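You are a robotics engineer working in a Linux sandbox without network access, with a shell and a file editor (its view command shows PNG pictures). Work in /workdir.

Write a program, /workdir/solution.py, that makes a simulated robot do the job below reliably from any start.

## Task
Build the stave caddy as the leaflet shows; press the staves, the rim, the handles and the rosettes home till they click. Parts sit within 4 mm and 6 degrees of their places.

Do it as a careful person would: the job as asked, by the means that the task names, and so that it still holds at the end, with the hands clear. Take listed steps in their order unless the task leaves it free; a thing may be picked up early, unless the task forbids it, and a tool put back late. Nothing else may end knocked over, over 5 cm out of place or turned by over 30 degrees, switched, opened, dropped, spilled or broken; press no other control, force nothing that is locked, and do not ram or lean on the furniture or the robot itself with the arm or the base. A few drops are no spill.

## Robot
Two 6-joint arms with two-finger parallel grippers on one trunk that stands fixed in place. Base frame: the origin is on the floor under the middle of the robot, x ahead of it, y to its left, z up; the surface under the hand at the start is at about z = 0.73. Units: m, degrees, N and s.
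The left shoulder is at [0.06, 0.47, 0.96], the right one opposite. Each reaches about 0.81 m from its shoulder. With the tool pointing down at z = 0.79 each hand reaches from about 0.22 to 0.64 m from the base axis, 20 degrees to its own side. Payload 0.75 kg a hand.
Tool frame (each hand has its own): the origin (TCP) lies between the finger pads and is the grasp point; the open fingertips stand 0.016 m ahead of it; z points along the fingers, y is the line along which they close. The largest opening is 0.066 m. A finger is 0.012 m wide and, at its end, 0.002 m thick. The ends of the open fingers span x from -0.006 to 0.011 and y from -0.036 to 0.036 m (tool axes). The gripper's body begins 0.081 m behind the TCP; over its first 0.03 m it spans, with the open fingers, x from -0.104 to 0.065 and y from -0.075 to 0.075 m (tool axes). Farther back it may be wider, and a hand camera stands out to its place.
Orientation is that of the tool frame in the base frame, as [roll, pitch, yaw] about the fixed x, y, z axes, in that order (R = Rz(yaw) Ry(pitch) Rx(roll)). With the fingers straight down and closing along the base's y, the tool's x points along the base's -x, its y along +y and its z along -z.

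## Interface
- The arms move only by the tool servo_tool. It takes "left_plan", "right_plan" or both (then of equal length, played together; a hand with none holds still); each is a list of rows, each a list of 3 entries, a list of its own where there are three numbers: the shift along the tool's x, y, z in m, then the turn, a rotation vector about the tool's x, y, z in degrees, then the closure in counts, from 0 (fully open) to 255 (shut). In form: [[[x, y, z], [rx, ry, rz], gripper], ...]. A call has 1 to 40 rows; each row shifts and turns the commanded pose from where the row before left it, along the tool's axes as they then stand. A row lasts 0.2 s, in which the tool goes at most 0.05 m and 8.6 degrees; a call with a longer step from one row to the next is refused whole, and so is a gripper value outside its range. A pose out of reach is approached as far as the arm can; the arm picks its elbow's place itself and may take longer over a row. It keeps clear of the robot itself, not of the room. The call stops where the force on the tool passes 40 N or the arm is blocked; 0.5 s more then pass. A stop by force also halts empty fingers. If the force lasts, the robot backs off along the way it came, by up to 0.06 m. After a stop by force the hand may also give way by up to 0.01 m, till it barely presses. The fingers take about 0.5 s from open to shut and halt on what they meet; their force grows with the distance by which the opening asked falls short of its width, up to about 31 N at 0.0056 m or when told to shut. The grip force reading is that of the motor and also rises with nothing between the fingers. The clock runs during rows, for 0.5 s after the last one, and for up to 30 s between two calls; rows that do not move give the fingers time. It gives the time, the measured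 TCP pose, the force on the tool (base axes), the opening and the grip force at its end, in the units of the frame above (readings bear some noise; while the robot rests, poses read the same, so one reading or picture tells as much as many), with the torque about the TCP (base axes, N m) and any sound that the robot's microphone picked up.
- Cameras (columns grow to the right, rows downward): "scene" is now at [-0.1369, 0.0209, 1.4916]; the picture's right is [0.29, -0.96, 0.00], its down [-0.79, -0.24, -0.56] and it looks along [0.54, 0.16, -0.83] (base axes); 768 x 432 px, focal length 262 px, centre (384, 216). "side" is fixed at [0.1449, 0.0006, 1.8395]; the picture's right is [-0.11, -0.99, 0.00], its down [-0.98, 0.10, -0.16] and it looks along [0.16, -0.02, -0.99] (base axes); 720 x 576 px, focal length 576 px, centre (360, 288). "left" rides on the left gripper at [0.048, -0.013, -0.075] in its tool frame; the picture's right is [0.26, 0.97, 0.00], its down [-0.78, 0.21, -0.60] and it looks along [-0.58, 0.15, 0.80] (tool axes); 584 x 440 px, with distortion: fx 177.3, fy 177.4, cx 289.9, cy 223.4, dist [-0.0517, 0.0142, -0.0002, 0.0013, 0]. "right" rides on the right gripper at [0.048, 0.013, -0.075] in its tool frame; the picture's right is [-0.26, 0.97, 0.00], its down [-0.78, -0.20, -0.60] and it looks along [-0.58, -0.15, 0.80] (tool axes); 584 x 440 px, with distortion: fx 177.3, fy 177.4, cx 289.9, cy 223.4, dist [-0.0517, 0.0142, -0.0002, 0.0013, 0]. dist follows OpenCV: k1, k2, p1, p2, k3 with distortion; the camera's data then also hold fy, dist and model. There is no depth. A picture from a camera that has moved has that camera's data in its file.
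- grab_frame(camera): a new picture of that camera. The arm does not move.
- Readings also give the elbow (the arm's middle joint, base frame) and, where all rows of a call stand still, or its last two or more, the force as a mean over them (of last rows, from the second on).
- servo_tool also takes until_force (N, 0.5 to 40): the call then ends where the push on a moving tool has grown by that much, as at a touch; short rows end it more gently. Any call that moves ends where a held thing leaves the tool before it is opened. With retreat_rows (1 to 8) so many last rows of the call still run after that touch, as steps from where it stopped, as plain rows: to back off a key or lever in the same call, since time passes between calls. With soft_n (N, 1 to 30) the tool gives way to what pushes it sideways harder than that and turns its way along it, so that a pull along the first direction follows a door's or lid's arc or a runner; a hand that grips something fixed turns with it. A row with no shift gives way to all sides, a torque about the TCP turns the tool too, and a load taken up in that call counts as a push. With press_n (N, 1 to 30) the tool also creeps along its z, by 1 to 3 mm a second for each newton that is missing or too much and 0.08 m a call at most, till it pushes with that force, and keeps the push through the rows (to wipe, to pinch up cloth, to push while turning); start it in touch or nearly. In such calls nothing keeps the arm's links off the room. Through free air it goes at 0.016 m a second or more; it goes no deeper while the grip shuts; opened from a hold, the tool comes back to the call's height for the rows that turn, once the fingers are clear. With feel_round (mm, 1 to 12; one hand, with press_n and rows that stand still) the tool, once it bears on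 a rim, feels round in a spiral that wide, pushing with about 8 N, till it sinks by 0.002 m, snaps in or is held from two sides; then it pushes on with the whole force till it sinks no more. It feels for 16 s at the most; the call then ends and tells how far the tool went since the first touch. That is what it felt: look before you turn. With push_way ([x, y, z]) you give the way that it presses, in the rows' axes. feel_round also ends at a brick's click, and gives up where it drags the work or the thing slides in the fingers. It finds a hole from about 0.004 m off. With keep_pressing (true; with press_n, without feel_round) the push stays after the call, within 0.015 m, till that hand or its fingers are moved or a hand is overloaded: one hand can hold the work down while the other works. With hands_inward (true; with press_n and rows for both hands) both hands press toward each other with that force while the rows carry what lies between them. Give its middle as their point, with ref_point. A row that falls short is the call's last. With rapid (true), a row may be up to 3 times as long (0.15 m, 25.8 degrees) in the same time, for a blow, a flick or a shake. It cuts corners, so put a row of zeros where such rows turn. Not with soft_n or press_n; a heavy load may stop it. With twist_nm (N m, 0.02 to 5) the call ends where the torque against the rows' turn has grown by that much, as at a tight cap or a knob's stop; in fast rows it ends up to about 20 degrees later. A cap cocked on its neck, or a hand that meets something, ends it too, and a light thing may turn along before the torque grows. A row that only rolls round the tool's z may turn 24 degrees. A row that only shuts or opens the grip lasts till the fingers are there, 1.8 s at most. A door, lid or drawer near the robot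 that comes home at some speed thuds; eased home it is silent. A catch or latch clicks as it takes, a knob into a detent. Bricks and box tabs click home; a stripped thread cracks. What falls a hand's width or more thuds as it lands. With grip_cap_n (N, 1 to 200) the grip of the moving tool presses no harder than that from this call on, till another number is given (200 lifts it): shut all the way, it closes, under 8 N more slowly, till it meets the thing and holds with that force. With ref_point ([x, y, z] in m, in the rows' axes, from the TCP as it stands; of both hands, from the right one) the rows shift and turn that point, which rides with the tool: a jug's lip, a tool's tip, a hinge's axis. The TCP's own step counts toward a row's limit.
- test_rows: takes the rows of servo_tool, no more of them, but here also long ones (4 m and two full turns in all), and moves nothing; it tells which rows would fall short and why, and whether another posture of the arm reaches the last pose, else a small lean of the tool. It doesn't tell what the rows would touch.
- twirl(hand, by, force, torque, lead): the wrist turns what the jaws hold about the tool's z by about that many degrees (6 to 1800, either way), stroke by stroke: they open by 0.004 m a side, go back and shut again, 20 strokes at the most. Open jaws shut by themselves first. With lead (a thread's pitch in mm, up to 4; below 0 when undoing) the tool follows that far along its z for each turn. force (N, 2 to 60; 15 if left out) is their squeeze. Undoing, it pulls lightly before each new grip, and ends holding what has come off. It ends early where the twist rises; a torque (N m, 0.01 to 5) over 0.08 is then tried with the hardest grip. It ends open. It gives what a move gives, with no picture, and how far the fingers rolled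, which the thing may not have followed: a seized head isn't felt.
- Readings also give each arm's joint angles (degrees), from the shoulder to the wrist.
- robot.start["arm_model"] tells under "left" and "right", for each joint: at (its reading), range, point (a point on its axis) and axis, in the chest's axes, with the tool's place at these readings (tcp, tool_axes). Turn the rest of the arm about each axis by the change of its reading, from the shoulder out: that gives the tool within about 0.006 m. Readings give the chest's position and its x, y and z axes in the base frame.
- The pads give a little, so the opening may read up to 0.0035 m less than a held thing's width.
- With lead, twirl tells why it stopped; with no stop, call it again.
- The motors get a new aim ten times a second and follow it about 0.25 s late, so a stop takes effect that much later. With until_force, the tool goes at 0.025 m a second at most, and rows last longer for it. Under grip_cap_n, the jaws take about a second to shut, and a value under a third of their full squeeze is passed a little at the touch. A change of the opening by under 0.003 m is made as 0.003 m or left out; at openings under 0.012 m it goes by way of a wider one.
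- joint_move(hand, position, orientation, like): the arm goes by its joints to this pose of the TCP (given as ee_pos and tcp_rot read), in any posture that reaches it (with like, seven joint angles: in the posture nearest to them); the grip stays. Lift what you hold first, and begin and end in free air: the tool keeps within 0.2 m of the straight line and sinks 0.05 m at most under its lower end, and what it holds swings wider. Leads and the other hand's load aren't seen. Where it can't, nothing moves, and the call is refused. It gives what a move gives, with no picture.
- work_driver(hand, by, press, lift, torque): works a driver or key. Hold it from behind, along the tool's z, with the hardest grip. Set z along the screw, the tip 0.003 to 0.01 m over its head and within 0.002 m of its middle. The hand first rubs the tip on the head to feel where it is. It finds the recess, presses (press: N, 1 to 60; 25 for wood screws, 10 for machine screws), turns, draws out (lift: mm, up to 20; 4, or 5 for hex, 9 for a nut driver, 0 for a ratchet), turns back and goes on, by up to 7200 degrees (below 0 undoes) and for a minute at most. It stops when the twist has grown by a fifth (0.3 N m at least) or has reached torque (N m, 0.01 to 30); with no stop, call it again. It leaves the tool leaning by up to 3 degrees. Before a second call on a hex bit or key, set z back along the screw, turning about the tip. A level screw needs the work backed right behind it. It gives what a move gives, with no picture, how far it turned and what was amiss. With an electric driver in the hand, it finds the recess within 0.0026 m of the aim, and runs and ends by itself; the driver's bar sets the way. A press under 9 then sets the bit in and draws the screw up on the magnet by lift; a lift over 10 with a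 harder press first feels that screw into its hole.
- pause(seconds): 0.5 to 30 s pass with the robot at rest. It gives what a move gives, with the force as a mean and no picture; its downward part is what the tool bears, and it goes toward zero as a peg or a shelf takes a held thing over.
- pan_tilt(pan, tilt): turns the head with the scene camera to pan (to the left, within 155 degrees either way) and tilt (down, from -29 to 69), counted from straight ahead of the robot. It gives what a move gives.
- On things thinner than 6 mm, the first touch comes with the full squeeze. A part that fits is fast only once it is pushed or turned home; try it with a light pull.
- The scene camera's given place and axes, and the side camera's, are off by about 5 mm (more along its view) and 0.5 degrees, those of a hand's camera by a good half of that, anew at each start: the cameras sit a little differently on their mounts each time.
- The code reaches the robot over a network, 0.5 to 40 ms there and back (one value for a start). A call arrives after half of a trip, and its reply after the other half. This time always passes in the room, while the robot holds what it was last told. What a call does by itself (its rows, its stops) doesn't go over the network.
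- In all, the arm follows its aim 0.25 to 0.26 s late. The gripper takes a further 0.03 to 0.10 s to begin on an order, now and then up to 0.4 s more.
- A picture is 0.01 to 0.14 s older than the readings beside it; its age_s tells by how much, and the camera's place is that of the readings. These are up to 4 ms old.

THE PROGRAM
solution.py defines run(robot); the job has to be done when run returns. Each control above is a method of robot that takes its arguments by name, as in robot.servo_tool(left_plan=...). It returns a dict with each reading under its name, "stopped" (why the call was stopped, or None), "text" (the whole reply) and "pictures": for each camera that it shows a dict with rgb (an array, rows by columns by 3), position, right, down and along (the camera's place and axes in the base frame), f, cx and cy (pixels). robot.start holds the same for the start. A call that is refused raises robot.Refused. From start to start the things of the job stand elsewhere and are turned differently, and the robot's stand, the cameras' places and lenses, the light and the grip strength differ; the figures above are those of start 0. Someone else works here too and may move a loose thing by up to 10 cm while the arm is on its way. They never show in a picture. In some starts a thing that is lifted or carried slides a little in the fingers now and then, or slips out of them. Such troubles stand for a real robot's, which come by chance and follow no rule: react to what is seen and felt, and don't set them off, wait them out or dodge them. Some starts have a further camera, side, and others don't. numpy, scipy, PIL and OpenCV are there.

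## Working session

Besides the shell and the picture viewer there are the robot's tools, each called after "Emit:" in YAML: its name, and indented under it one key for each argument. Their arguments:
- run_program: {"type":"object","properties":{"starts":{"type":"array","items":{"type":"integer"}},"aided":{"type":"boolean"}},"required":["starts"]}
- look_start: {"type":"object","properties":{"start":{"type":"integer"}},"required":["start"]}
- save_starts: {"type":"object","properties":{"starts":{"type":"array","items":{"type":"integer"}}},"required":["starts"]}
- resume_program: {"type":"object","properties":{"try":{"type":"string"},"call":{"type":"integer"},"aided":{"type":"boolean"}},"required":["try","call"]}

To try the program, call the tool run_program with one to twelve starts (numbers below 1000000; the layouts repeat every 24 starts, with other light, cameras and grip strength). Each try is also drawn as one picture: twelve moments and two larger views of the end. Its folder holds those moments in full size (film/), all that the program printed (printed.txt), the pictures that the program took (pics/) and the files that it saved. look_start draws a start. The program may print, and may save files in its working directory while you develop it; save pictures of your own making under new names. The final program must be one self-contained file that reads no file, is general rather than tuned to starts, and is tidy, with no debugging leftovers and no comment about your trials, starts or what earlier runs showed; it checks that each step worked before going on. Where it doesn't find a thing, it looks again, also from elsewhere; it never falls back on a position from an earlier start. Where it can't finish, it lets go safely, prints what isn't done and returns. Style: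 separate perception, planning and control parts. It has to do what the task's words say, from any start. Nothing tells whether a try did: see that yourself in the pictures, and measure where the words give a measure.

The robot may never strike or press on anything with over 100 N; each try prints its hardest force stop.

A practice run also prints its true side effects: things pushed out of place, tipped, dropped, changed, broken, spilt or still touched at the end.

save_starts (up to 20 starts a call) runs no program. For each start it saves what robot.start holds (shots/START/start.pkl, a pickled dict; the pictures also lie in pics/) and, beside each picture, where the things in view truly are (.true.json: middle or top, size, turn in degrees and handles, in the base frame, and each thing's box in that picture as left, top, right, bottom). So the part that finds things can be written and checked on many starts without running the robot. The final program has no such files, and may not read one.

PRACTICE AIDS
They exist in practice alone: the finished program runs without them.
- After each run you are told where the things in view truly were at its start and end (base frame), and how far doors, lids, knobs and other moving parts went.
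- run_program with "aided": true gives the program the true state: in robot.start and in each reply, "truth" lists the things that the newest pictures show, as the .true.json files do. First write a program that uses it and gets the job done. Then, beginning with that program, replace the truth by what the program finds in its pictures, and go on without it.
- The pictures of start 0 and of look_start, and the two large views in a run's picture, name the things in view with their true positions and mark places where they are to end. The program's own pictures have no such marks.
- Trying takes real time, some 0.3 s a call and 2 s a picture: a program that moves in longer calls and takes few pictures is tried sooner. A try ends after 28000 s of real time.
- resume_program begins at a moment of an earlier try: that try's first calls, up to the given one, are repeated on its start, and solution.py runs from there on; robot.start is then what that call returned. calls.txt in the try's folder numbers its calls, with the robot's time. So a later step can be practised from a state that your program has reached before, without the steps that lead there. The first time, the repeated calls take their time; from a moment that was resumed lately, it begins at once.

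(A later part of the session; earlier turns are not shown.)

Emit:
run_program:
  starts: [12,13,15,16,18,19,20,21]
  aided: true

```text
start 12: the program ran to its end; ended at 1172 s after 687 calls; force stops 0; side effects: none; picture: runs/040_start12/film.png
truly, at the start (base frame, m): drilled caddy base middle [0.509, -0.051, 0.739], turned 96.0 degrees; lining pad middle [0.321, -0.518, 0.745], turned 26.0 degrees; plaited band middle [0.51, 0.147, 0.747], turned -91.0 degrees; plaited band middle [0.352, 0.309, 0.747], turned -91.0 degrees; plaited band middle [0.532, 0.294, 0.747], turned 7.0 degrees; plaited band middle [0.347, 0.116, 0.747], turned 4.0 degrees; wooden stave middle [0.507, -0.28, 0.786], turned -90.0 degrees; wooden stave middle [0.507, -0.33, 0.786], turned -90.0 degrees; wooden stave middle [0.506, -0.38, 0.786], turned -90.0 degrees; wooden stave middle [0.506, -0.43, 0.786], turned -90.0 degrees; wooden stave middle [0.506, -0.48, 0.786], turned -90.0 degrees; wooden stave middle [0.552, -0.28, 0.786], turned -90.0 degrees; wooden stave middle [0.552, -0.33, 0.786], turned -90.0 degrees; wooden stave middle [0.551, -0.38, 0.786], turned -90.0 degrees; wooden stave middle [0.551, -0.43, 0.786], turned -90.0 degrees; wooden stave middle [0.551, -0.48, 0.786], turned -90.0 degrees
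truly, at the end (base frame, m): drilled caddy base middle [0.507, -0.051, 0.739], turned 95.0 degrees; lining pad middle [0.507, -0.051, 0.755], turned -84.0 degrees; plaited band middle [0.507, -0.052, 0.757], turned -85.0 degrees; plaited band middle [0.508, -0.049, 0.775], turned 96.0 degrees; plaited band middle [0.532, 0.294, 0.747], turned 7.0 degrees; plaited band middle [0.347, 0.116, 0.747], turned 4.0 degrees; wooden stave middle [0.542, -0.012, 0.784], turned -65.0 degrees; wooden stave middle [0.52, 0.004, 0.784], turned -61.0 degrees; wooden stave middle [0.545, -0.048, 0.784], turned -68.0 degrees; wooden stave middle [0.485, 0.001, 0.784], turned -55.0 degrees; wooden stave middle [0.548, -0.083, 0.784], turned -46.0 degrees; wooden stave middle [0.466, -0.019, 0.784], turned -58.0 degrees; wooden stave middle [0.53, -0.103, 0.784], turned -71.0 degrees; wooden stave middle [0.469, -0.054, 0.784], turned -72.0 degrees; wooden stave middle [0.494, -0.106, 0.784], turned -62.0 degrees; wooden stave middle [0.473, -0.09, 0.784], turned -76.0 degrees
Stopped, as it does not come to sit right. Not done: the bands, the rim, the handles, the rosettes.

start 13: the program ran to its end; ended at 911 s after 522 calls; force stops 0; side effects: none; picture: runs/040_start13/film.png
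truly, at the start (base frame, m): drilled caddy base middle [0.539, -0.002, 0.739], turned 130.0 degrees; lining pad middle [0.366, -0.417, 0.745], turned -88.0 degrees; plaited band middle [0.55, 0.214, 0.747], turned -91.0 degrees; plaited band middle [0.384, 0.373, 0.747], turned 84.0 degrees; plaited band middle [0.553, 0.374, 0.747], turned -91.0 degrees; plaited band middle [0.414, 0.23, 0.747], turned 4.0 degrees; wooden stave middle [0.554, -0.226, 0.786], turned -88.0 degrees; wooden stave middle [0.556, -0.276, 0.786], turned -88.0 degrees; wooden stave middle [0.558, -0.326, 0.786], turned -88.0 degrees; wooden stave middle [0.56, -0.376, 0.786], turned -88.0 degrees; wooden stave middle [0.561, -0.426, 0.786], turned -88.0 degrees; wooden stave middle [0.599, -0.224, 0.786], turned -88.0 degrees; wooden stave middle [0.601, -0.274, 0.786], turned -88.0 degrees; wooden stave middle [0.603, -0.324, 0.786], turned -88.0 degrees; wooden stave middle [0.604, -0.374, 0.786], turned -88.0 degrees; wooden stave middle [0.606, -0.424, 0.786], turned -88.0 degrees
truly, at the end (base frame, m): drilled caddy base middle [0.356, -0.016, 0.739], turned 172.0 degrees; lining pad middle [0.355, -0.018, 0.755], turned 172.0 degrees; plaited band middle [0.355, -0.017, 0.757], turned -9.0 degrees; plaited band middle [0.356, -0.016, 0.817], turned 172.0 degrees; plaited band middle [0.553, 0.374, 0.747], turned -91.0 degrees; plaited band middle [0.414, 0.23, 0.747], turned 4.0 degrees; wooden stave middle [0.397, 0.016, 0.784], turned -53.0 degrees; wooden stave middle [0.412, -0.006, 0.784], turned -15.0 degrees; wooden stave middle [0.362, 0.021, 0.784], turned -26.0 degrees; wooden stave middle [0.326, 0.026, 0.784], turned -39.0 degrees; wooden stave middle [0.407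, -0.042, 0.784], turned -53.0 degrees; wooden stave middle [0.306, 0.009, 0.784], turned -46.0 degrees; wooden stave middle [0.387, -0.059, 0.784], turned -50.0 degrees; wooden stave middle [0.351, -0.054, 0.784], turned -53.0 degrees; wooden stave middle [0.3, -0.026, 0.784], turned -40.0 degrees; wooden stave middle [0.315, -0.049, 0.784], turned -19.0 degrees
ng")
                                                                     ^^^^^^^^^^^^^^^^^^^^^^^^^^
RuntimeError: hung

start 15: the program ran to its end; ended at 683 s after 397 calls; force stops 0; side effects: none; picture: runs/040_start15/film.png
truly, at the start (base frame, m): drilled caddy base middle [0.549, -0.061, 0.739], turned 159.0 degrees; lining pad middle [0.377, -0.342, 0.745], turned 129.0 degrees; plaited band middle [0.579, 0.132, 0.747], turned -14.0 degrees; plaited band middle [0.41, 0.345, 0.747], turned -90.0 degrees; plaited band middle [0.57, 0.345, 0.747], turned -90.0 degrees; plaited band middle [0.384, 0.176, 0.747], turned 64.0 degrees; wooden stave middle [0.576, -0.225, 0.786], turned -90.0 degrees; wooden stave middle [0.576, -0.275, 0.786], turned -90.0 degrees; wooden stave middle [0.577, -0.325, 0.786], turned -90.0 degrees; wooden stave middle [0.577, -0.375, 0.786], turned -90.0 degrees; wooden stave middle [0.577, -0.425, 0.786], turned -90.0 degrees; wooden stave middle [0.621, -0.224, 0.786], turned -90.0 degrees; wooden stave middle [0.621, -0.274, 0.786], turned -90.0 degrees; wooden stave middle [0.622, -0.324, 0.786], turned -90.0 degrees; wooden stave middle [0.622, -0.374, 0.786], turned -90.0 degrees; wooden stave middle [0.622, -0.424, 0.786], turned -90.0 degrees
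truly, at the end (base frame, m): drilled caddy base middle [0.359, -0.024, 0.739], turned 168.0 degrees; lining pad middle [0.358, -0.026, 0.755], turned 167.0 degrees; plaited band middle [0.361, -0.013, 0.806], turned -13.0 degrees; plaited band middle [0.41, 0.345, 0.747], turned -90.0 degrees; plaited band middle [0.57, 0.345, 0.747], turned -90.0 degrees; plaited band middle [0.384, 0.176, 0.747], turned 64.0 degrees; wooden stave middle [0.402, 0.005, 0.784], turned -57.0 degrees; wooden stave middle [0.415, -0.018, 0.784], turned -25.0 degrees; wooden stave middle [0.367, 0.013, 0.784], turned -47.0 degrees; wooden stave middle [0.332, 0.02, 0.784], turned -43.0 degrees; wooden stave middle [0.408, -0.054, 0.784], turned -56.0 degrees; wooden stave middle [0.31, 0.005, 0.784], turned -47.0 degrees; wooden stave middle [0.386, -0.069, 0.784], turned -60.0 degrees; wooden stave middle [0.35, -0.062, 0.784], turned -55.0 degrees; wooden stave middle [0.302, -0.03, 0.784], turned -41.0 degrees; wooden stave middle [0.315, -0.054, 0.784], turned -19.0 degrees
ng")
                                                                     ^^^^^^^^^^^^^^^^^^^^^^^^^^
RuntimeError: hung

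start 16: the program ran to its end; ended at 116 s after 79 calls; force stops 0; side effects: none; picture: runs/040_start16/film.png
truly, at the start (base frame, m): drilled caddy base middle [0.518, 0.02, 0.739], turned -78.0 degrees; lining pad middle [0.337, -0.392, 0.745], turned -54.0 degrees; plaited band middle [0.504, 0.212, 0.747], turned 81.0 degrees; plaited band middle [0.347, 0.395, 0.747], turned -91.0 degrees; plaited band middle [0.542, 0.393, 0.747], turned -97.0 degrees; plaited band middle [0.342, 0.219, 0.747], turned -53.0 degrees; wooden stave middle [0.525, -0.175, 0.786], turned -90.0 degrees; wooden stave middle [0.525, -0.225, 0.786], turned -90.0 degrees; wooden stave middle [0.525, -0.275, 0.786], turned -90.0 degrees; wooden stave middle [0.525, -0.325, 0.786], turned -90.0 degrees; wooden stave middle [0.525, -0.375, 0.786], turned -90.0 degrees; wooden stave middle [0.57, -0.175, 0.786], turned -90.0 degrees; wooden stave middle [0.57, -0.225, 0.786], turned -90.0 degrees; wooden stave middle [0.57, -0.275, 0.786], turned -90.0 degrees; wooden stave middle [0.57, -0.325, 0.786], turned -90.0 degrees; wooden stave middle [0.57, -0.375, 0.786], turned -90.0 degrees
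truly, at the end (base frame, m): drilled caddy base middle [0.518, 0.02, 0.739], turned -78.0 degrees; lining pad middle [0.337, -0.392, 0.745], turned -54.0 degrees; plaited band middle [0.504, 0.212, 0.747], turned 81.0 degrees; plaited band middle [0.347, 0.395, 0.747], turned -91.0 degrees; plaited band middle [0.542, 0.393, 0.747], turned -97.0 degrees; plaited band middle [0.342, 0.219, 0.747], turned -53.0 degrees; wooden stave middle [0.525, -0.175, 0.786], turned -90.0 degrees; wooden stave middle [0.525, -0.225, 0.786], turned -90.0 degrees; wooden stave middle [0.525, -0.275, 0.786], turned -90.0 degrees; wooden stave middle [0.525, -0.325, 0.786], turned -90.0 degrees; wooden stave middle [0.525, -0.375, 0.786], turned -90.0 degrees; wooden stave middle [0.57, -0.175, 0.786], turned -90.0 degrees; wooden stave middle [0.57, -0.225, 0.786], turned -90.0 degrees; wooden stave middle [0.57, -0.275, 0.786], turned -90.0 degrees; wooden stave middle [0.57, -0.325, 0.786], turned -90.0 degrees; wooden stave middle [0.57, -0.375, 0.786], turned -90.0 degrees
Stopped, as the base is not to be seen. Not done: bringing the base within reach, the pad, the staves, the bands, the rim, the handles, the rosettes.

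start 18: the program ran to its end; ended at 372 s after 215 calls; force stops 0; side effects: none; picture: runs/040_start18/film.png
truly, at the start (base frame, m): drilled caddy base middle [0.528, 0.03, 0.739], turned 169.0 degrees; lining pad middle [0.392, -0.351, 0.745], turned 95.0 degrees; plaited band middle [0.561, 0.236, 0.747], turned -111.0 degrees; plaited band middle [0.403, 0.482, 0.747], turned -2.0 degrees; plaited band middle [0.574, 0.458, 0.747], turned -91.0 degrees; plaited band middle [0.411, 0.3, 0.747], turned -91.0 degrees; wooden stave middle [0.58, -0.126, 0.786], turned -90.0 degrees; wooden stave middle [0.581, -0.176, 0.786], turned -90.0 degrees; wooden stave middle [0.581, -0.226, 0.786], turned -90.0 degrees; wooden stave middle [0.582, -0.276, 0.786], turned -90.0 degrees; wooden stave middle [0.582, -0.326, 0.786], turned -90.0 degrees; wooden stave middle [0.625, -0.126, 0.786], turned -90.0 degrees; wooden stave middle [0.626, -0.176, 0.786], turned -90.0 degrees; wooden stave middle [0.626, -0.226, 0.786], turned -90.0 degrees; wooden stave middle [0.627, -0.276, 0.786], turned -90.0 degrees; wooden stave middle [0.627, -0.326, 0.786], turned -90.0 degrees
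truly, at the end (base frame, m): drilled caddy base middle [0.356, 0.047, 0.739], turned 175.0 degrees; lining pad middle [0.358, 0.043, 0.755], turned 176.0 degrees; plaited band middle [0.561, 0.236, 0.747], turned -111.0 degrees; plaited band middle [0.403, 0.482, 0.747], turned -2.0 degrees; plaited band middle [0.574, 0.458, 0.747], turned -91.0 degrees; plaited band middle [0.411, 0.3, 0.747], turned -91.0 degrees; wooden stave middle [0.395, 0.081, 0.784], turned -73.0 degrees; wooden stave middle [0.412, 0.06, 0.785], turned -16.0 degrees; wooden stave middle [0.581, -0.226, 0.786], turned -90.0 degrees; wooden stave middle [0.582, -0.276, 0.786], turned -90.0 degrees; wooden stave middle [0.582, -0.326, 0.786], turned -90.0 degrees; wooden stave middle [0.625, -0.126, 0.786], turned -90.0 degrees; wooden stave middle [0.626, -0.176, 0.786], turned -90.0 degrees; wooden stave middle [0.626, -0.226, 0.786], turned -90.0 degrees; wooden stave middle [0.627, -0.276, 0.786], turned -90.0 degrees; wooden stave middle [0.627, -0.326, 0.786], turned -90.0 degrees
Stopped, as a stave cannot be pressed home. Not done: the staves, the bands, the rim, the handles, the rosettes.

start 19: the program ran to its end; ended at 1468 s after 860 calls; force stops 0; side effects: none; picture: runs/040_start19/film.png
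truly, at the start (base frame, m): drilled caddy base middle [0.51, 0.013, 0.739], turned 179.0 degrees; lining pad middle [0.395, -0.343, 0.745], turned 82.0 degrees; plaited band middle [0.572, 0.197, 0.747], turned -60.0 degrees; plaited band middle [0.43, 0.415, 0.747], turned 178.0 degrees; plaited band middle [0.659, 0.369, 0.747], turned 156.0 degrees; plaited band middle [0.391, 0.238, 0.747], turned -178.0 degrees; wooden stave middle [0.573, -0.167, 0.786], turned -92.0 degrees; wooden stave middle [0.572, -0.217, 0.786], turned -92.0 degrees; wooden stave middle [0.57, -0.267, 0.786], turned -92.0 degrees; wooden stave middle [0.569, -0.317, 0.786], turned -92.0 degrees; wooden stave middle [0.567, -0.367, 0.786], turned -92.0 degrees; wooden stave middle [0.618, -0.168, 0.786], turned -92.0 degrees; wooden stave middle [0.617, -0.218, 0.786], turned -92.0 degrees; wooden stave middle [0.615, -0.268, 0.786], turned -92.0 degrees; wooden stave middle [0.614, -0.318, 0.786], turned -92.0 degrees; wooden stave middle [0.612, -0.368, 0.786], turned -92.0 degrees
truly, at the end (base frame, m): drilled caddy base middle [0.473, -0.032, 0.742], turned -128.0 degrees; lining pad middle [0.468, -0.03, 0.758], turned 52.0 degrees; plaited band middle [0.475, -0.031, 0.76], turned -128.0 degrees; plaited band middle [0.474, -0.03, 0.778], turned -128.0 degrees; plaited band middle [0.474, -0.03, 0.796], turned -128.0 degrees; plaited band middle [0.475, -0.029, 0.814], turned -128.0 degrees; wooden stave middle [0.465, 0.022, 0.785], turned -13.0 degrees; wooden stave middle [0.492, 0.023, 0.785], turned 27.0 degrees; wooden stave middle [0.443, -0.007, 0.786], turned 15.0 degrees; wooden stave middle [0.421, -0.035, 0.787], turned 20.0 degrees; wooden stave middle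 [0.521, 0.001, 0.786], turned 6.0 degrees; wooden stave middle [0.426, -0.062, 0.788], turned 7.0 degrees; wooden stave middle [0.525, -0.025, 0.787], turned 8.0 degrees; wooden stave middle [0.454, -0.084, 0.789], turned 23.0 degrees; wooden stave middle [0.503, -0.053, 0.788], turned 19.0 degrees; wooden stave middle [0.481, -0.082, 0.789], turned 32.0 degrees
Stopped, as it does not come to sit right. Not done: the rosettes.

start 20: the program ran to its end; ended at 1522 s after 914 calls; force stops 1, the hardest at 41 N; side effects: none; picture: runs/040_start20/film.png
truly, at the start (base frame, m): drilled caddy base middle [0.425, -0.079, 0.739], turned 14.0 degrees; lining pad middle [0.33, -0.513, 0.745], turned 177.0 degrees; plaited band middle [0.529, 0.128, 0.747], turned -91.0 degrees; plaited band middle [0.362, 0.285, 0.747], turned 157.0 degrees; plaited band middle [0.558, 0.271, 0.747], turned 173.0 degrees; plaited band middle [0.369, 0.13, 0.747], turned -91.0 degrees; wooden stave middle [0.514, -0.26, 0.786], turned -87.0 degrees; wooden stave middle [0.517, -0.31, 0.786], turned -87.0 degrees; wooden stave middle [0.52, -0.36, 0.786], turned -87.0 degrees; wooden stave middle [0.523, -0.41, 0.786], turned -87.0 degrees; wooden stave middle [0.525, -0.46, 0.786], turned -87.0 degrees; wooden stave middle [0.559, -0.258, 0.786], turned -87.0 degrees; wooden stave middle [0.562, -0.308, 0.786], turned -87.0 degrees; wooden stave middle [0.565, -0.358, 0.786], turned -87.0 degrees; wooden stave middle [0.568, -0.408, 0.786], turned -87.0 degrees; wooden stave middle [0.57, -0.458, 0.786], turned -87.0 degrees
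truly, at the end (base frame, m): drilled caddy base middle [0.317, -0.029, 0.739], turned 3.0 degrees; lining pad middle [0.317, -0.026, 0.755], turned -178.0 degrees; plaited band middle [0.317, -0.029, 0.757], turned -177.0 degrees; plaited band middle [0.317, -0.027, 0.775], turned -177.0 degrees; plaited band middle [0.316, -0.029, 0.793], turned -177.0 degrees; plaited band middle [0.316, -0.027, 0.811], turned 3.0 degrees; wooden stave middle [0.351, 0.011, 0.784], turned -47.0 degrees; wooden stave middle [0.37, -0.008, 0.784], turned -16.0 degrees; wooden stave middle [0.315, 0.009, 0.784], turned -48.0 degrees; wooden stave middle [0.372, -0.044, 0.784], turned -54.0 degrees; wooden stave middle [0.279, 0.007, 0.784], turned 0.0 degrees; wooden stave middle [0.355, -0.064, 0.784], turned -57.0 degrees; wooden stave middle [0.262, -0.014, 0.784], turned -43.0 degrees; wooden stave middle [0.319, -0.066, 0.784], turned -40.0 degrees; wooden stave middle [0.264, -0.049, 0.784], turned -45.0 degrees; wooden stave middle [0.283, -0.068, 0.784], turned 15.0 degrees
Stopped, as it does not come to sit right. Not done: the rosettes.

start 21: the program ran to its end; ended at 820 s after 476 calls; force stops 0; side effects: none; picture: runs/040_start21/film.png
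truly, at the start (base frame, m): drilled caddy base middle [0.544, -0.046, 0.739], turned -64.0 degrees; lining pad middle [0.399, -0.43, 0.745], turned 2.0 degrees; plaited band middle [0.569, 0.152, 0.747], turned 76.0 degrees; plaited band middle [0.404, 0.354, 0.747], turned -89.0 degrees; plaited band middle [0.592, 0.326, 0.747], turned -154.0 degrees; plaited band middle [0.389, 0.193, 0.747], turned -12.0 degrees; wooden stave middle [0.585, -0.236, 0.786], turned -93.0 degrees; wooden stave middle [0.583, -0.285, 0.786], turned -93.0 degrees; wooden stave middle [0.58, -0.335, 0.786], turned -93.0 degrees; wooden stave middle [0.578, -0.385, 0.786], turned -93.0 degrees; wooden stave middle [0.576, -0.435, 0.786], turned -93.0 degrees; wooden stave middle [0.63, -0.238, 0.786], turned -93.0 degrees; wooden stave middle [0.628, -0.288, 0.786], turned -93.0 degrees; wooden stave middle [0.625, -0.338, 0.786], turned -93.0 degrees; wooden stave middle [0.623, -0.387, 0.786], turned -93.0 degrees; wooden stave middle [0.621, -0.437, 0.786], turned -93.0 degrees
truly, at the end (base frame, m): drilled caddy base middle [0.355, -0.011, 0.739], turned -7.0 degrees; lining pad middle [0.354, -0.011, 0.755], turned -7.0 degrees; plaited band middle [0.356, -0.011, 0.757], turned -7.0 degrees; plaited band middle [0.364, -0.011, 0.808], turned -7.0 degrees; plaited band middle [0.592, 0.326, 0.747], turned -154.0 degrees; plaited band middle [0.389, 0.193, 0.747], turned -12.0 degrees; wooden stave middle [0.395, 0.023, 0.784], turned -46.0 degrees; wooden stave middle [0.411, 0.001, 0.784], turned -24.0 degrees; wooden stave middle [0.359, 0.027, 0.784], turned -46.0 degrees; wooden stave middle [0.324, 0.031, 0.784], turned -41.0 degrees; wooden stave middle [0.407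, -0.035, 0.784], turned -56.0 degrees; wooden stave middle [0.303, 0.013, 0.784], turned -38.0 degrees; wooden stave middle [0.386, -0.053, 0.784], turned -51.0 degrees; wooden stave middle [0.351, -0.048, 0.784], turned -47.0 degrees; wooden stave middle [0.299, -0.022, 0.784], turned -42.0 degrees; wooden stave middle [0.315, -0.044, 0.784], turned -34.0 degrees
ng")
                                                                     ^^^^^^^^^^^^^^^^^^^^^^^^^^
RuntimeError: hung
```

```bash
cd /workdir/dev; ls; wc -l src/*; ls ../runs | tail -20
```

```text
an2.py
an3.py
an4.py
an5.py
an6.py
an7.py
an8.py
an9.py
build.sh
cal1.pkl
cal1.py
cal2.py
cal3.pkl
cal3.py
cal4.py
ch_006_start0.pkl
ch_006_start3.pkl
ckname.py
devlog.py
e1.py
e10.py
e11.py
e12.py
e13.py
e14.py
e15.py
e16.py
e2.py
e20.py
e3.py
e4.py
e5.py
e6.py
e7.py
e8.py
e9.py
ed.py
fing.pkl
fing.py
fing2.py
geo.py
h1.py
h2.py
h3.py
k1.py
lib.py
m1.py
m2.py
m3.py
m4.py
m5.py
m6.py
m7.py
mont.py
off.py
plot.py
q.py
r1.py
r2.py
res.sh
s1.pkl
s1.py
s2.py
s3.py
s4.py
src
t1.py
t2.py
t3.py
t4.py
t5.py
t6.py
t7.py
t8.py
tb.py
views.py
vp.py
x2.py
x_base.py
   121 src/00_head.py
    52 src/05_kit.py
    80 src/10_robot.py
   185 src/20_view.py
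   105 src/30_holes.py
    39 src/35_calib.py
   196 src/40_edges.py
    23 src/41_table.py
    83 src/42_staves.py
    47 src/43_pad.py
    96 src/44_bands.py
    39 src/46_rim.py
    83 src/47_handle.py
    32 src/48_caddy.py
   210 src/50_control.py
   208 src/60_plan.py
   259 src/70_job.py
   342 src/80_steps.py
   170 src/82_top.py
    16 src/90_run.py
  2386 total
033_start23
034_start23
035_start10
035_start11
035_start5
035_start6
035_start7
035_start8
036_start5
037_start5
038_start5
039_start5
040_start12
040_start13
040_start15
040_start16
040_start18
040_start19
040_start20
040_start21
```

```bash
cd /workdir/dev; cat src/00_head.py src/05_kit.py src/50_control.py
```

```text
"""Builds the stave caddy: pad, ten staves, four bands, rim, two handles and two rosettes.

Sections: geometry, kit and robot data, perception, control, planning, the job.
Lengths are in metres, angles in degrees, poses are 4 x 4 matrices in the base frame.
"""
import contextlib
import copy
import functools
import itertools

import cv2
import numpy as np
from scipy import ndimage
from scipy.optimize import least_squares
from scipy.spatial.transform import Rotation

MM = 0.001
UP = np.array([0.0, 0.0, 1.0])


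def note(*words):
    pass


class Trouble(Exception):
    """A step has not worked out."""


# ======================================================================================
# Geometry
# ======================================================================================

def spin(axis, angle):
    """Rotation matrix about the x (0), y (1) or z (2) axis."""
    c, s = np.cos(np.radians(angle)), np.sin(np.radians(angle))
    i, j = (axis + 1) % 3, (axis + 2) % 3
    m = np.eye(3)
    m[i, i], m[i, j], m[j, i], m[j, j] = c, -s, s, c
    return m


def from_rotvec(vector):
    return cv2.Rodrigues(np.radians(np.asarray(vector, float)))[0]


def to_rotvec(matrix):
    return Rotation.from_matrix(matrix).as_rotvec(degrees=True)


def turn_onto(a, b):
    """The shortest rotation that takes one direction to another."""
    axis = np.cross(a, b)
    return from_rotvec(unit(axis) * np.degrees(np.arctan2(np.linalg.norm(axis), np.dot(a, b))))


def pose(position=(0, 0, 0), rotation=np.eye(3)):
    m = np.eye(4)
    m[:3, :3], m[:3, 3] = rotation, position
    return m


def flat_pose(x, y, z, yaw):
    return pose((x, y, z), spin(2, yaw))


def inverse(m):
    return pose(-m[:3, :3].T @ m[:3, 3], m[:3, :3].T)


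def apply(m, points):
    return np.asarray(points, float) @ m[:3, :3].T + m[:3, 3]


def shifted(m, shift):
    return pose(m[:3, 3] + shift, m[:3, :3])


def nudged(m, change):
    """The pose shifted (mm) along and turned about its own axes."""
    return m @ pose(np.asarray(change[:3]) * MM, from_rotvec(change[3:]))


def blend(a, b, share):
    turn = from_rotvec(share * to_rotvec(a[:3, :3].T @ b[:3, :3]))
    return pose(a[:3, 3] + share * (b[:3, 3] - a[:3, 3]), a[:3, :3] @ turn)


def gap(a, b):
    """Distance and angle between two poses."""
    return np.linalg.norm(a[:3, 3] - b[:3, 3]), np.linalg.norm(to_rotvec(a[:3, :3].T @ b[:3, :3]))


def unit(v):
    v = np.asarray(v, float)
    return v / np.maximum(np.linalg.norm(v, axis=-1, keepdims=True), 1e-12)


def bearing(v):
    return np.degrees(np.arctan2(v[1], v[0]))


def heading(angle):
    return spin(2, angle)[:, 0]


def yaw_of(m):
    return bearing(m[:3, 0])


def tilt_of(m):
    return np.degrees(np.arccos(np.clip(m[2, 2], -1, 1)))


def wrap(angle, period=360.0):
    return (angle + period / 2) % period - period / 2


def hand_down(yaw, lean=0.0, lean_to=None):
    """Tool rotation with the camera facing along yaw and the fingers leaning towards lean_to."""
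    across = heading((yaw if lean_to is None else lean_to) - 90)
    return from_rotvec(lean * across) @ spin(2, yaw) @ np.diag([-1.0, 1.0, -1.0])


# ======================================================================================
# The kit, as the leaflet shows it
# ======================================================================================

def rectangle(x, y, z=0.0):
    return np.array([(x, y, z), (-x, y, z), (-x, -y, z), (x, -y, z)], float) * MM


def cuboid(x, y, low, high, middle=(0, 0)):
    return np.vstack([rectangle(x, y, low), rectangle(x, y, high)]) + np.array([*middle, 0]) * MM


def frame(x, y, inner_x, inner_y, height):
    """The corners of a frame's four bars."""
    return [bar for side in (-1, 1) for bar in (cuboid(x, (y - inner_y) / 2, 0, height, (0, side * (y + inner_y) / 2)),
                                                cuboid((x - inner_x) / 2, y, 0, height, (side * (x + inner_x) / 2, 0)))]


TABLE, TRAY = 0.730, 0.738
BASE_HALF, BASE_TOP = (68 * MM, 52 * MM), 0.748
STAVE_HOLES = np.vstack([rectangle(36, 38), rectangle(54, 18), rectangle(0, 38)[::2]])
HOLE_RADIUS, HOLE_DEPTH = 4.65 * MM, 12 * MM
PAD_HALF, PAD_THICKNESS, PAD_ROUNDING = (46 * MM, 29 * MM), 14 * MM, 2.5 * MM
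PAD_BODY = cuboid(46, 29, 0, 13)
STAVE_LENGTH, STAVE_RADIUS, STAVE_END_RADIUS, STAVE_TAPER = 96 * MM, 4.5 * MM, 3 * MM, 3 * MM
STAVE_TOP = BASE_TOP - HOLE_DEPTH + STAVE_LENGTH
STAVE_BODY = cuboid(7, 7, -2, 96)
# The bands from the lowest up, each with its look: the logarithms of red / green, blue / green and green.
BANDS = {"black": (0.1, 0.0, 4.2), "cream": (0.06, -0.08, 5.4), "pink": (0.37, 0.0, 5.05), "brown": (0.31, -0.35, 4.95)}
BAND_HALF, BAND_CORNER, BAND_WALL, BAND_HEIGHT = (64 * MM, 48 * MM), 12 * MM, 7 * MM, 18 * MM
BAND_BODY = frame(68, 52, 60, 44, 18)
HANDLE_HOLES = rectangle(54, 34)
ROSETTE_HOLES = rectangle(18, 38)[1::2]
RIM_HOLES = np.vstack([STAVE_HOLES, HANDLE_HOLES, ROSETTE_HOLES])
RIM_THICKNESS, RIM_WINDOW = 12 * MM, (44.5 * MM, 29.5 * MM)
RIM_BODY = [bar - RIM_THICKNESS * UP for bar in frame(68, 52, 44, 29, 12)]
HANDLE_CORNERS = np.array([(39.8, 0, 3.3), (30.8, 0, 39), (-30.8, 0, 39), (-39.8, 0, 3.3)]) * MM
HANDLE_RADIUS, HANDLE_PEG, HANDLE_TOP = 4.2 * MM, 9 * MM, 43 * MM
HANDLE_BODY = np.vstack([rectangle(46, 6, -2), rectangle(36, 6, 45)])
HANDLE_SEATS = [flat_pose(x * MM, 0, 0, 90) for x in (54, -54)]
# A rosette's heights are counted from the end of its pin.
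ROSETTE_RADIUS, ROSETTE_PIN, ROSETTE_FACE = 15 * MM, 10 * MM, 18 * MM
HEART_RADIUS, HEART_TOP = 7.1 * MM, 22 * MM
ROSETTE_BODY = cuboid(16, 16, 10, 23)

# The right tray's fixed racks, in the frame of the stave rack.
RACK_PLACES = np.array([(x, y, 0) for x in (-22.5, 22.5) for y in (100, 50, 0, -50, -100)]) * MM
HANDLE_RACK, ROSETTE_RACK = flat_pose(-0.103, 0.082, 0, 0), flat_pose(-0.114, -0.0675, 0, 0)
HANDLE_SLOTS = [HANDLE_RACK @ flat_pose(0, y * MM, 12 * MM, 0) for y in (28, -28)]
RACK_HEIGHT, RACK_HOLE_RADIUS, TRAY_MIDDLE = 14 * MM, 5.1 * MM, (-0.116, 0, 0)

# ======================================================================================
# Control
# ======================================================================================

STIFFNESS = np.array([43.0, 265.0, 227.0, 10.4, 37.0, 10.4])
# How far each joint's aim lies beyond the joint while it turns down (first row) or up;
# for the shoulder, per metre of reach.
TRAILS = np.array([[-0.27, -4.0, -0.8, -0.15, -0.3, -0.25], [0.27, -1.1, 0.0, 0.15, -0.05, 0.25]])
OPEN = 66 * MM


def closure_for(width):
    return int(round(np.clip(255 * (1 - width / OPEN), 0, 255)))


class Arm:
    """Drives one arm to true poses, allowing for the sag and the friction of its soft joints."""

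    def __init__(self, robot, name):
        self.robot, self.name, self.chain = robot, name, Chain(name)
        self.closure, self.clicks = 0, 0
        self.load, self.load_bodies, self.taken_at = np.eye(4), [cuboid(0, 0, 0, 0)], None
        self.take(robot.start)
        self.assume(self.joints)
        self.trails, self.run_up = TRAILS.copy(), np.zeros(6)

    def take(self, reply):
        rotation = Rotation.from_euler("xyz", reply[self.name + "_tcp_rot"], degrees=True).as_matrix()
        self.joints = self.chain.solve(pose(reply[self.name + "_ee_pos"], rotation))
        self.width = reply[self.name + "_width"]
        self.force = np.array(reply[self.name + "_wrist_force"], float)
        self.reply = reply
        self.clicks += sum(str(reply.get("heard")).count(sound) for sound in ("snap", "click"))

    def assume(self, aim):
        """Takes it that the robot's command stands at these joint aims."""
        self.aim, self.command = np.array(aim), self.chain.forward(aim)
        self.goal, self.trail = self.joints.copy(), aim - self.joints
        self.strain, self.side_push = np.zeros(6), np.zeros(3)

    @property
    def tool(self):
        return self.chain.true_pose(self.joints)

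    @property
    def target(self):
        return self.chain.true_pose(self.goal)

    @property
    def holds(self):
        """Whether something keeps the fingers apart."""
        return self.width > OPEN * (1 - self.closure / 255) + 2.5 * MM

    def at(self, point):
        """Where a point of the tool is."""
        return apply(self.tool, point)

    def overhang(self):
        """How far below the TCP a held part may reach."""
        corners = apply(self.load, np.vstack(self.load_bodies)) if self.holds else np.zeros((1, 3))
        return np.linalg.norm(corners[:, ::2], axis=1).max()

    def loading(self, q):
        """Scale of each joint's trail: the shoulder's grows with the reach."""
        wrist = self.chain.links(q)[1][4]
        return np.array([1, np.linalg.norm((wrist - self.chain.shoulder)[:2]), 1, 1, 1, 1])

    def jump(self, tool):
        """Goes to a pose by the joints, after which the robot's aim is known exactly."""
        q = self.chain.joints_for(tool)
        aim = self.chain.forward(q)
        angles = Rotation.from_matrix(aim[:3, :3]).as_euler("xyz", degrees=True)
        self.take(self.robot.joint_move(hand=self.name, position=aim[:3, 3].tolist(), orientation=angles.tolist(),
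                                        like=np.insert(q, 2, 0.0).tolist()))
        self.assume(q)

    def rows_to(self, aim, eased):
        """Rows that take the robot's command to these joint aims; eased rows slow down towards the end."""
        start, end = self.command, self.chain.forward(aim)
        distance, angle = gap(start, end)
        count = int(max(distance / 0.047, angle / 8.2)) + 1
        shares = list(np.arange(1, count + 1) / count)
        while eased and (1 - ([0] + shares)[-2]) * (distance + angle * 2 * MM) > 1.5 * MM:
            shares.insert(-1, (1 + ([0] + shares)[-2]) / 2)
        rows = []
        for share in shares:
            step = inverse(self.command) @ blend(start, end, share)
            shift, turn = np.round(step[:3, 3], 4), np.round(to_rotvec(step[:3, :3]), 2)
            rows.append([shift.tolist(), turn.tolist(), self.closure])
            self.command = self.command @ pose(shift, from_rotvec(turn))
        self.aim = np.array(aim)
        return rows

    def send(self, aims, rest=1, **options):
        """Plays these joint aims as rows and waits for some rows more."""
        rows = [row for k, aim in enumerate(aims) for row in self.rows_to(aim, k == len(aims) - 1)]
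        rows += [[[0, 0, 0], [0, 0, 0], self.closure]] * rest
        for first in range(0, len(rows), 40):
            self.take(self.robot.servo_tool(**{self.name + "_plan": rows[first:first + 40]}, **options))
            if self.reply["stopped"]:
                self.assume(self.joints + self.trail)
                raise Trouble("the %s arm was stopped: %s" % (self.name, self.reply["stopped"]))
            if "out of reach" in self.reply["text"]:
                self.assume(self.joints + self.trail)
                raise Trouble("the %s arm fell short" % self.name)

    def aims_along(self, waypoints, stride):
        """Joint aims for straight lines through the waypoints, each ahead of its joint by the trail."""
        aims, start = [], self.target
        self.run_up = np.zeros(6)
        for end in waypoints:
            distance, angle = gap(start, end)
            count = int(max(distance / stride, angle / 7.5)) + 1
            for k in range(count):
                q = self.chain.joints_for(blend(start, end, (k + 1) / count))
                step = q - self.goal
                self.run_up = np.where(step * self.run_up > 0, self.run_up + step, step)
                wanted = np.where(step > 0, self.trails[1], self.trails[0]) * self.loading(q)
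                self.trail = self.trail + (wanted - self.trail) * np.clip(np.abs(self.run_up) / 0.05 - 0.5, 0, 1)
                self.goal = q
                aims.append(q + self.trail)
            start = end
        return aims

    def move(self, *waypoints, stride=0.04, rest=1, free=True):
        """Moves through the waypoints; in free air, learns the trails from where it has got to."""
        self.send(self.aims_along(waypoints, stride), rest)
        if free:
            self.goal, self.trail = self.joints.copy(), self.aim - self.joints
            surprise = np.clip(self.trail / self.loading(self.goal) - self.trails, -1, 1)
            self.trails += 0.35 * surprise * [self.run_up < -0.07, self.run_up > 0.07]

    def travel(self, tool, height, width=None):
        """Rises to a height, crosses over without winding up the wrist, and comes down to a pose."""
        start, end = (shifted(m, max(height - m[2, 3], 0) * UP) for m in (self.target, tool))
        first, last = self.chain.solve(start), self.chain.solve(end)
        count = int(np.abs(last - first).max() / 20) + 1
        over = [pose(blend(start, end, share)[:3, 3], self.chain.forward(first + share * (last - first))[:3, :3])
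                for share in np.arange(1, count) / count]
        if width is not None:
            if gap(start, self.target)[0] > MM:
                self.move(start, rest=0, free=False)
            self.closure = closure_for(width)
        self.move(start, *over, end, tool)

    def settle(self, tool, point=(0, 0, 0), within=0.7 * MM, tries=5):
        """Moves until a point of the tool is where this pose puts it."""
        for _ in range(tries):
            distance = np.linalg.norm(self.at(point) - apply(tool, point))
            if distance < within and gap(self.tool, tool)[1] < 0.7:
                break
            self.move(tool, stride=0.01)

    def grip(self, width, newtons=200):
        self.closure = closure_for(width)
        self.send([], rest=4 if newtons > 30 else 10, grip_cap_n=newtons)

    def bear(self, tool, point, newtons, stride=0.008):
        """Takes a point of the tool to a place, at whatever height it bears, and pushes it down there.

        The aims are strained beyond the joints so that the push is straight; what the point then
        misses sideways is made up for in the next push.
        """
        place = apply(tool, point)
        aims = np.array(self.aims_along([shifted(tool, UP * (self.at(point) - place))], stride))
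        aims = np.vstack([aims, aims[-1]])
        levers = self.chain.levers(self.goal + self.chain.offsets, place)
        strain = np.degrees(levers @ (self.side_push - newtons * UP) / STIFFNESS)
        if not self.strain.any():
            aims = np.vstack([aims, aims[-1], aims[-1]])
        strains, self.strain = np.linspace(self.strain, strain, len(aims) + 1)[1:], strain
        self.send(aims + strains)
        miss = (place - self.at(point)) * [1, 1, 0]
        self.side_push += 0.6 * np.linalg.solve(levers.T / STIFFNESS @ levers, miss) * [1, 1, 0]
        self.side_push = np.clip(self.side_push, -6, 6)

    def relax(self):
        """Stops pushing and stays where it is."""
        aim = self.joints + self.trails.mean(0) * self.loading(self.joints)
        self.send(np.linspace(self.aim, aim, 3)[1:])
        self.assume(aim)

    def press(self, tool, point, most, lowest):
        """Pushes down at a pose, harder and harder, until a click; returns whether one came.

        It ends without one at the most force, or when the point has sunk below the lowest height.
        """
        clicks, pushed = self.clicks, []
        for newtons in np.arange(7, most + 13, 3.5):
            self.bear(tool, point, newtons)
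            pushed.append((newtons, *((self.at(point) - apply(tool, point)) / MM).round(1), round(self.force[2], 1)))
            if self.clicks > clicks or self.force[2] > most or self.at(point)[2] < lowest:
                break
        note("press", len(pushed), np.array(pushed[0]), np.array(pushed[-1]), self.clicks - clicks)
        self.relax()
        return self.clicks > clicks

    def rise(self, height, stride=0.012):
        self.move(shifted(self.target, height * UP), stride=stride, free=False)

    def past_load(self, view):
        """The view without what the held part hides."""
        return view.behind([apply(self.tool @ self.load, body) for body in self.load_bodies if self.holds])

    def look(self):
        picture = self.robot.grab_frame(camera=self.name)["pictures"][self.name]
        view = View(picture, self.tool @ self.chain.mount(), self.joints.copy(), self.width)
        mask_fingers(view, self.chain.mount())
        return view
```

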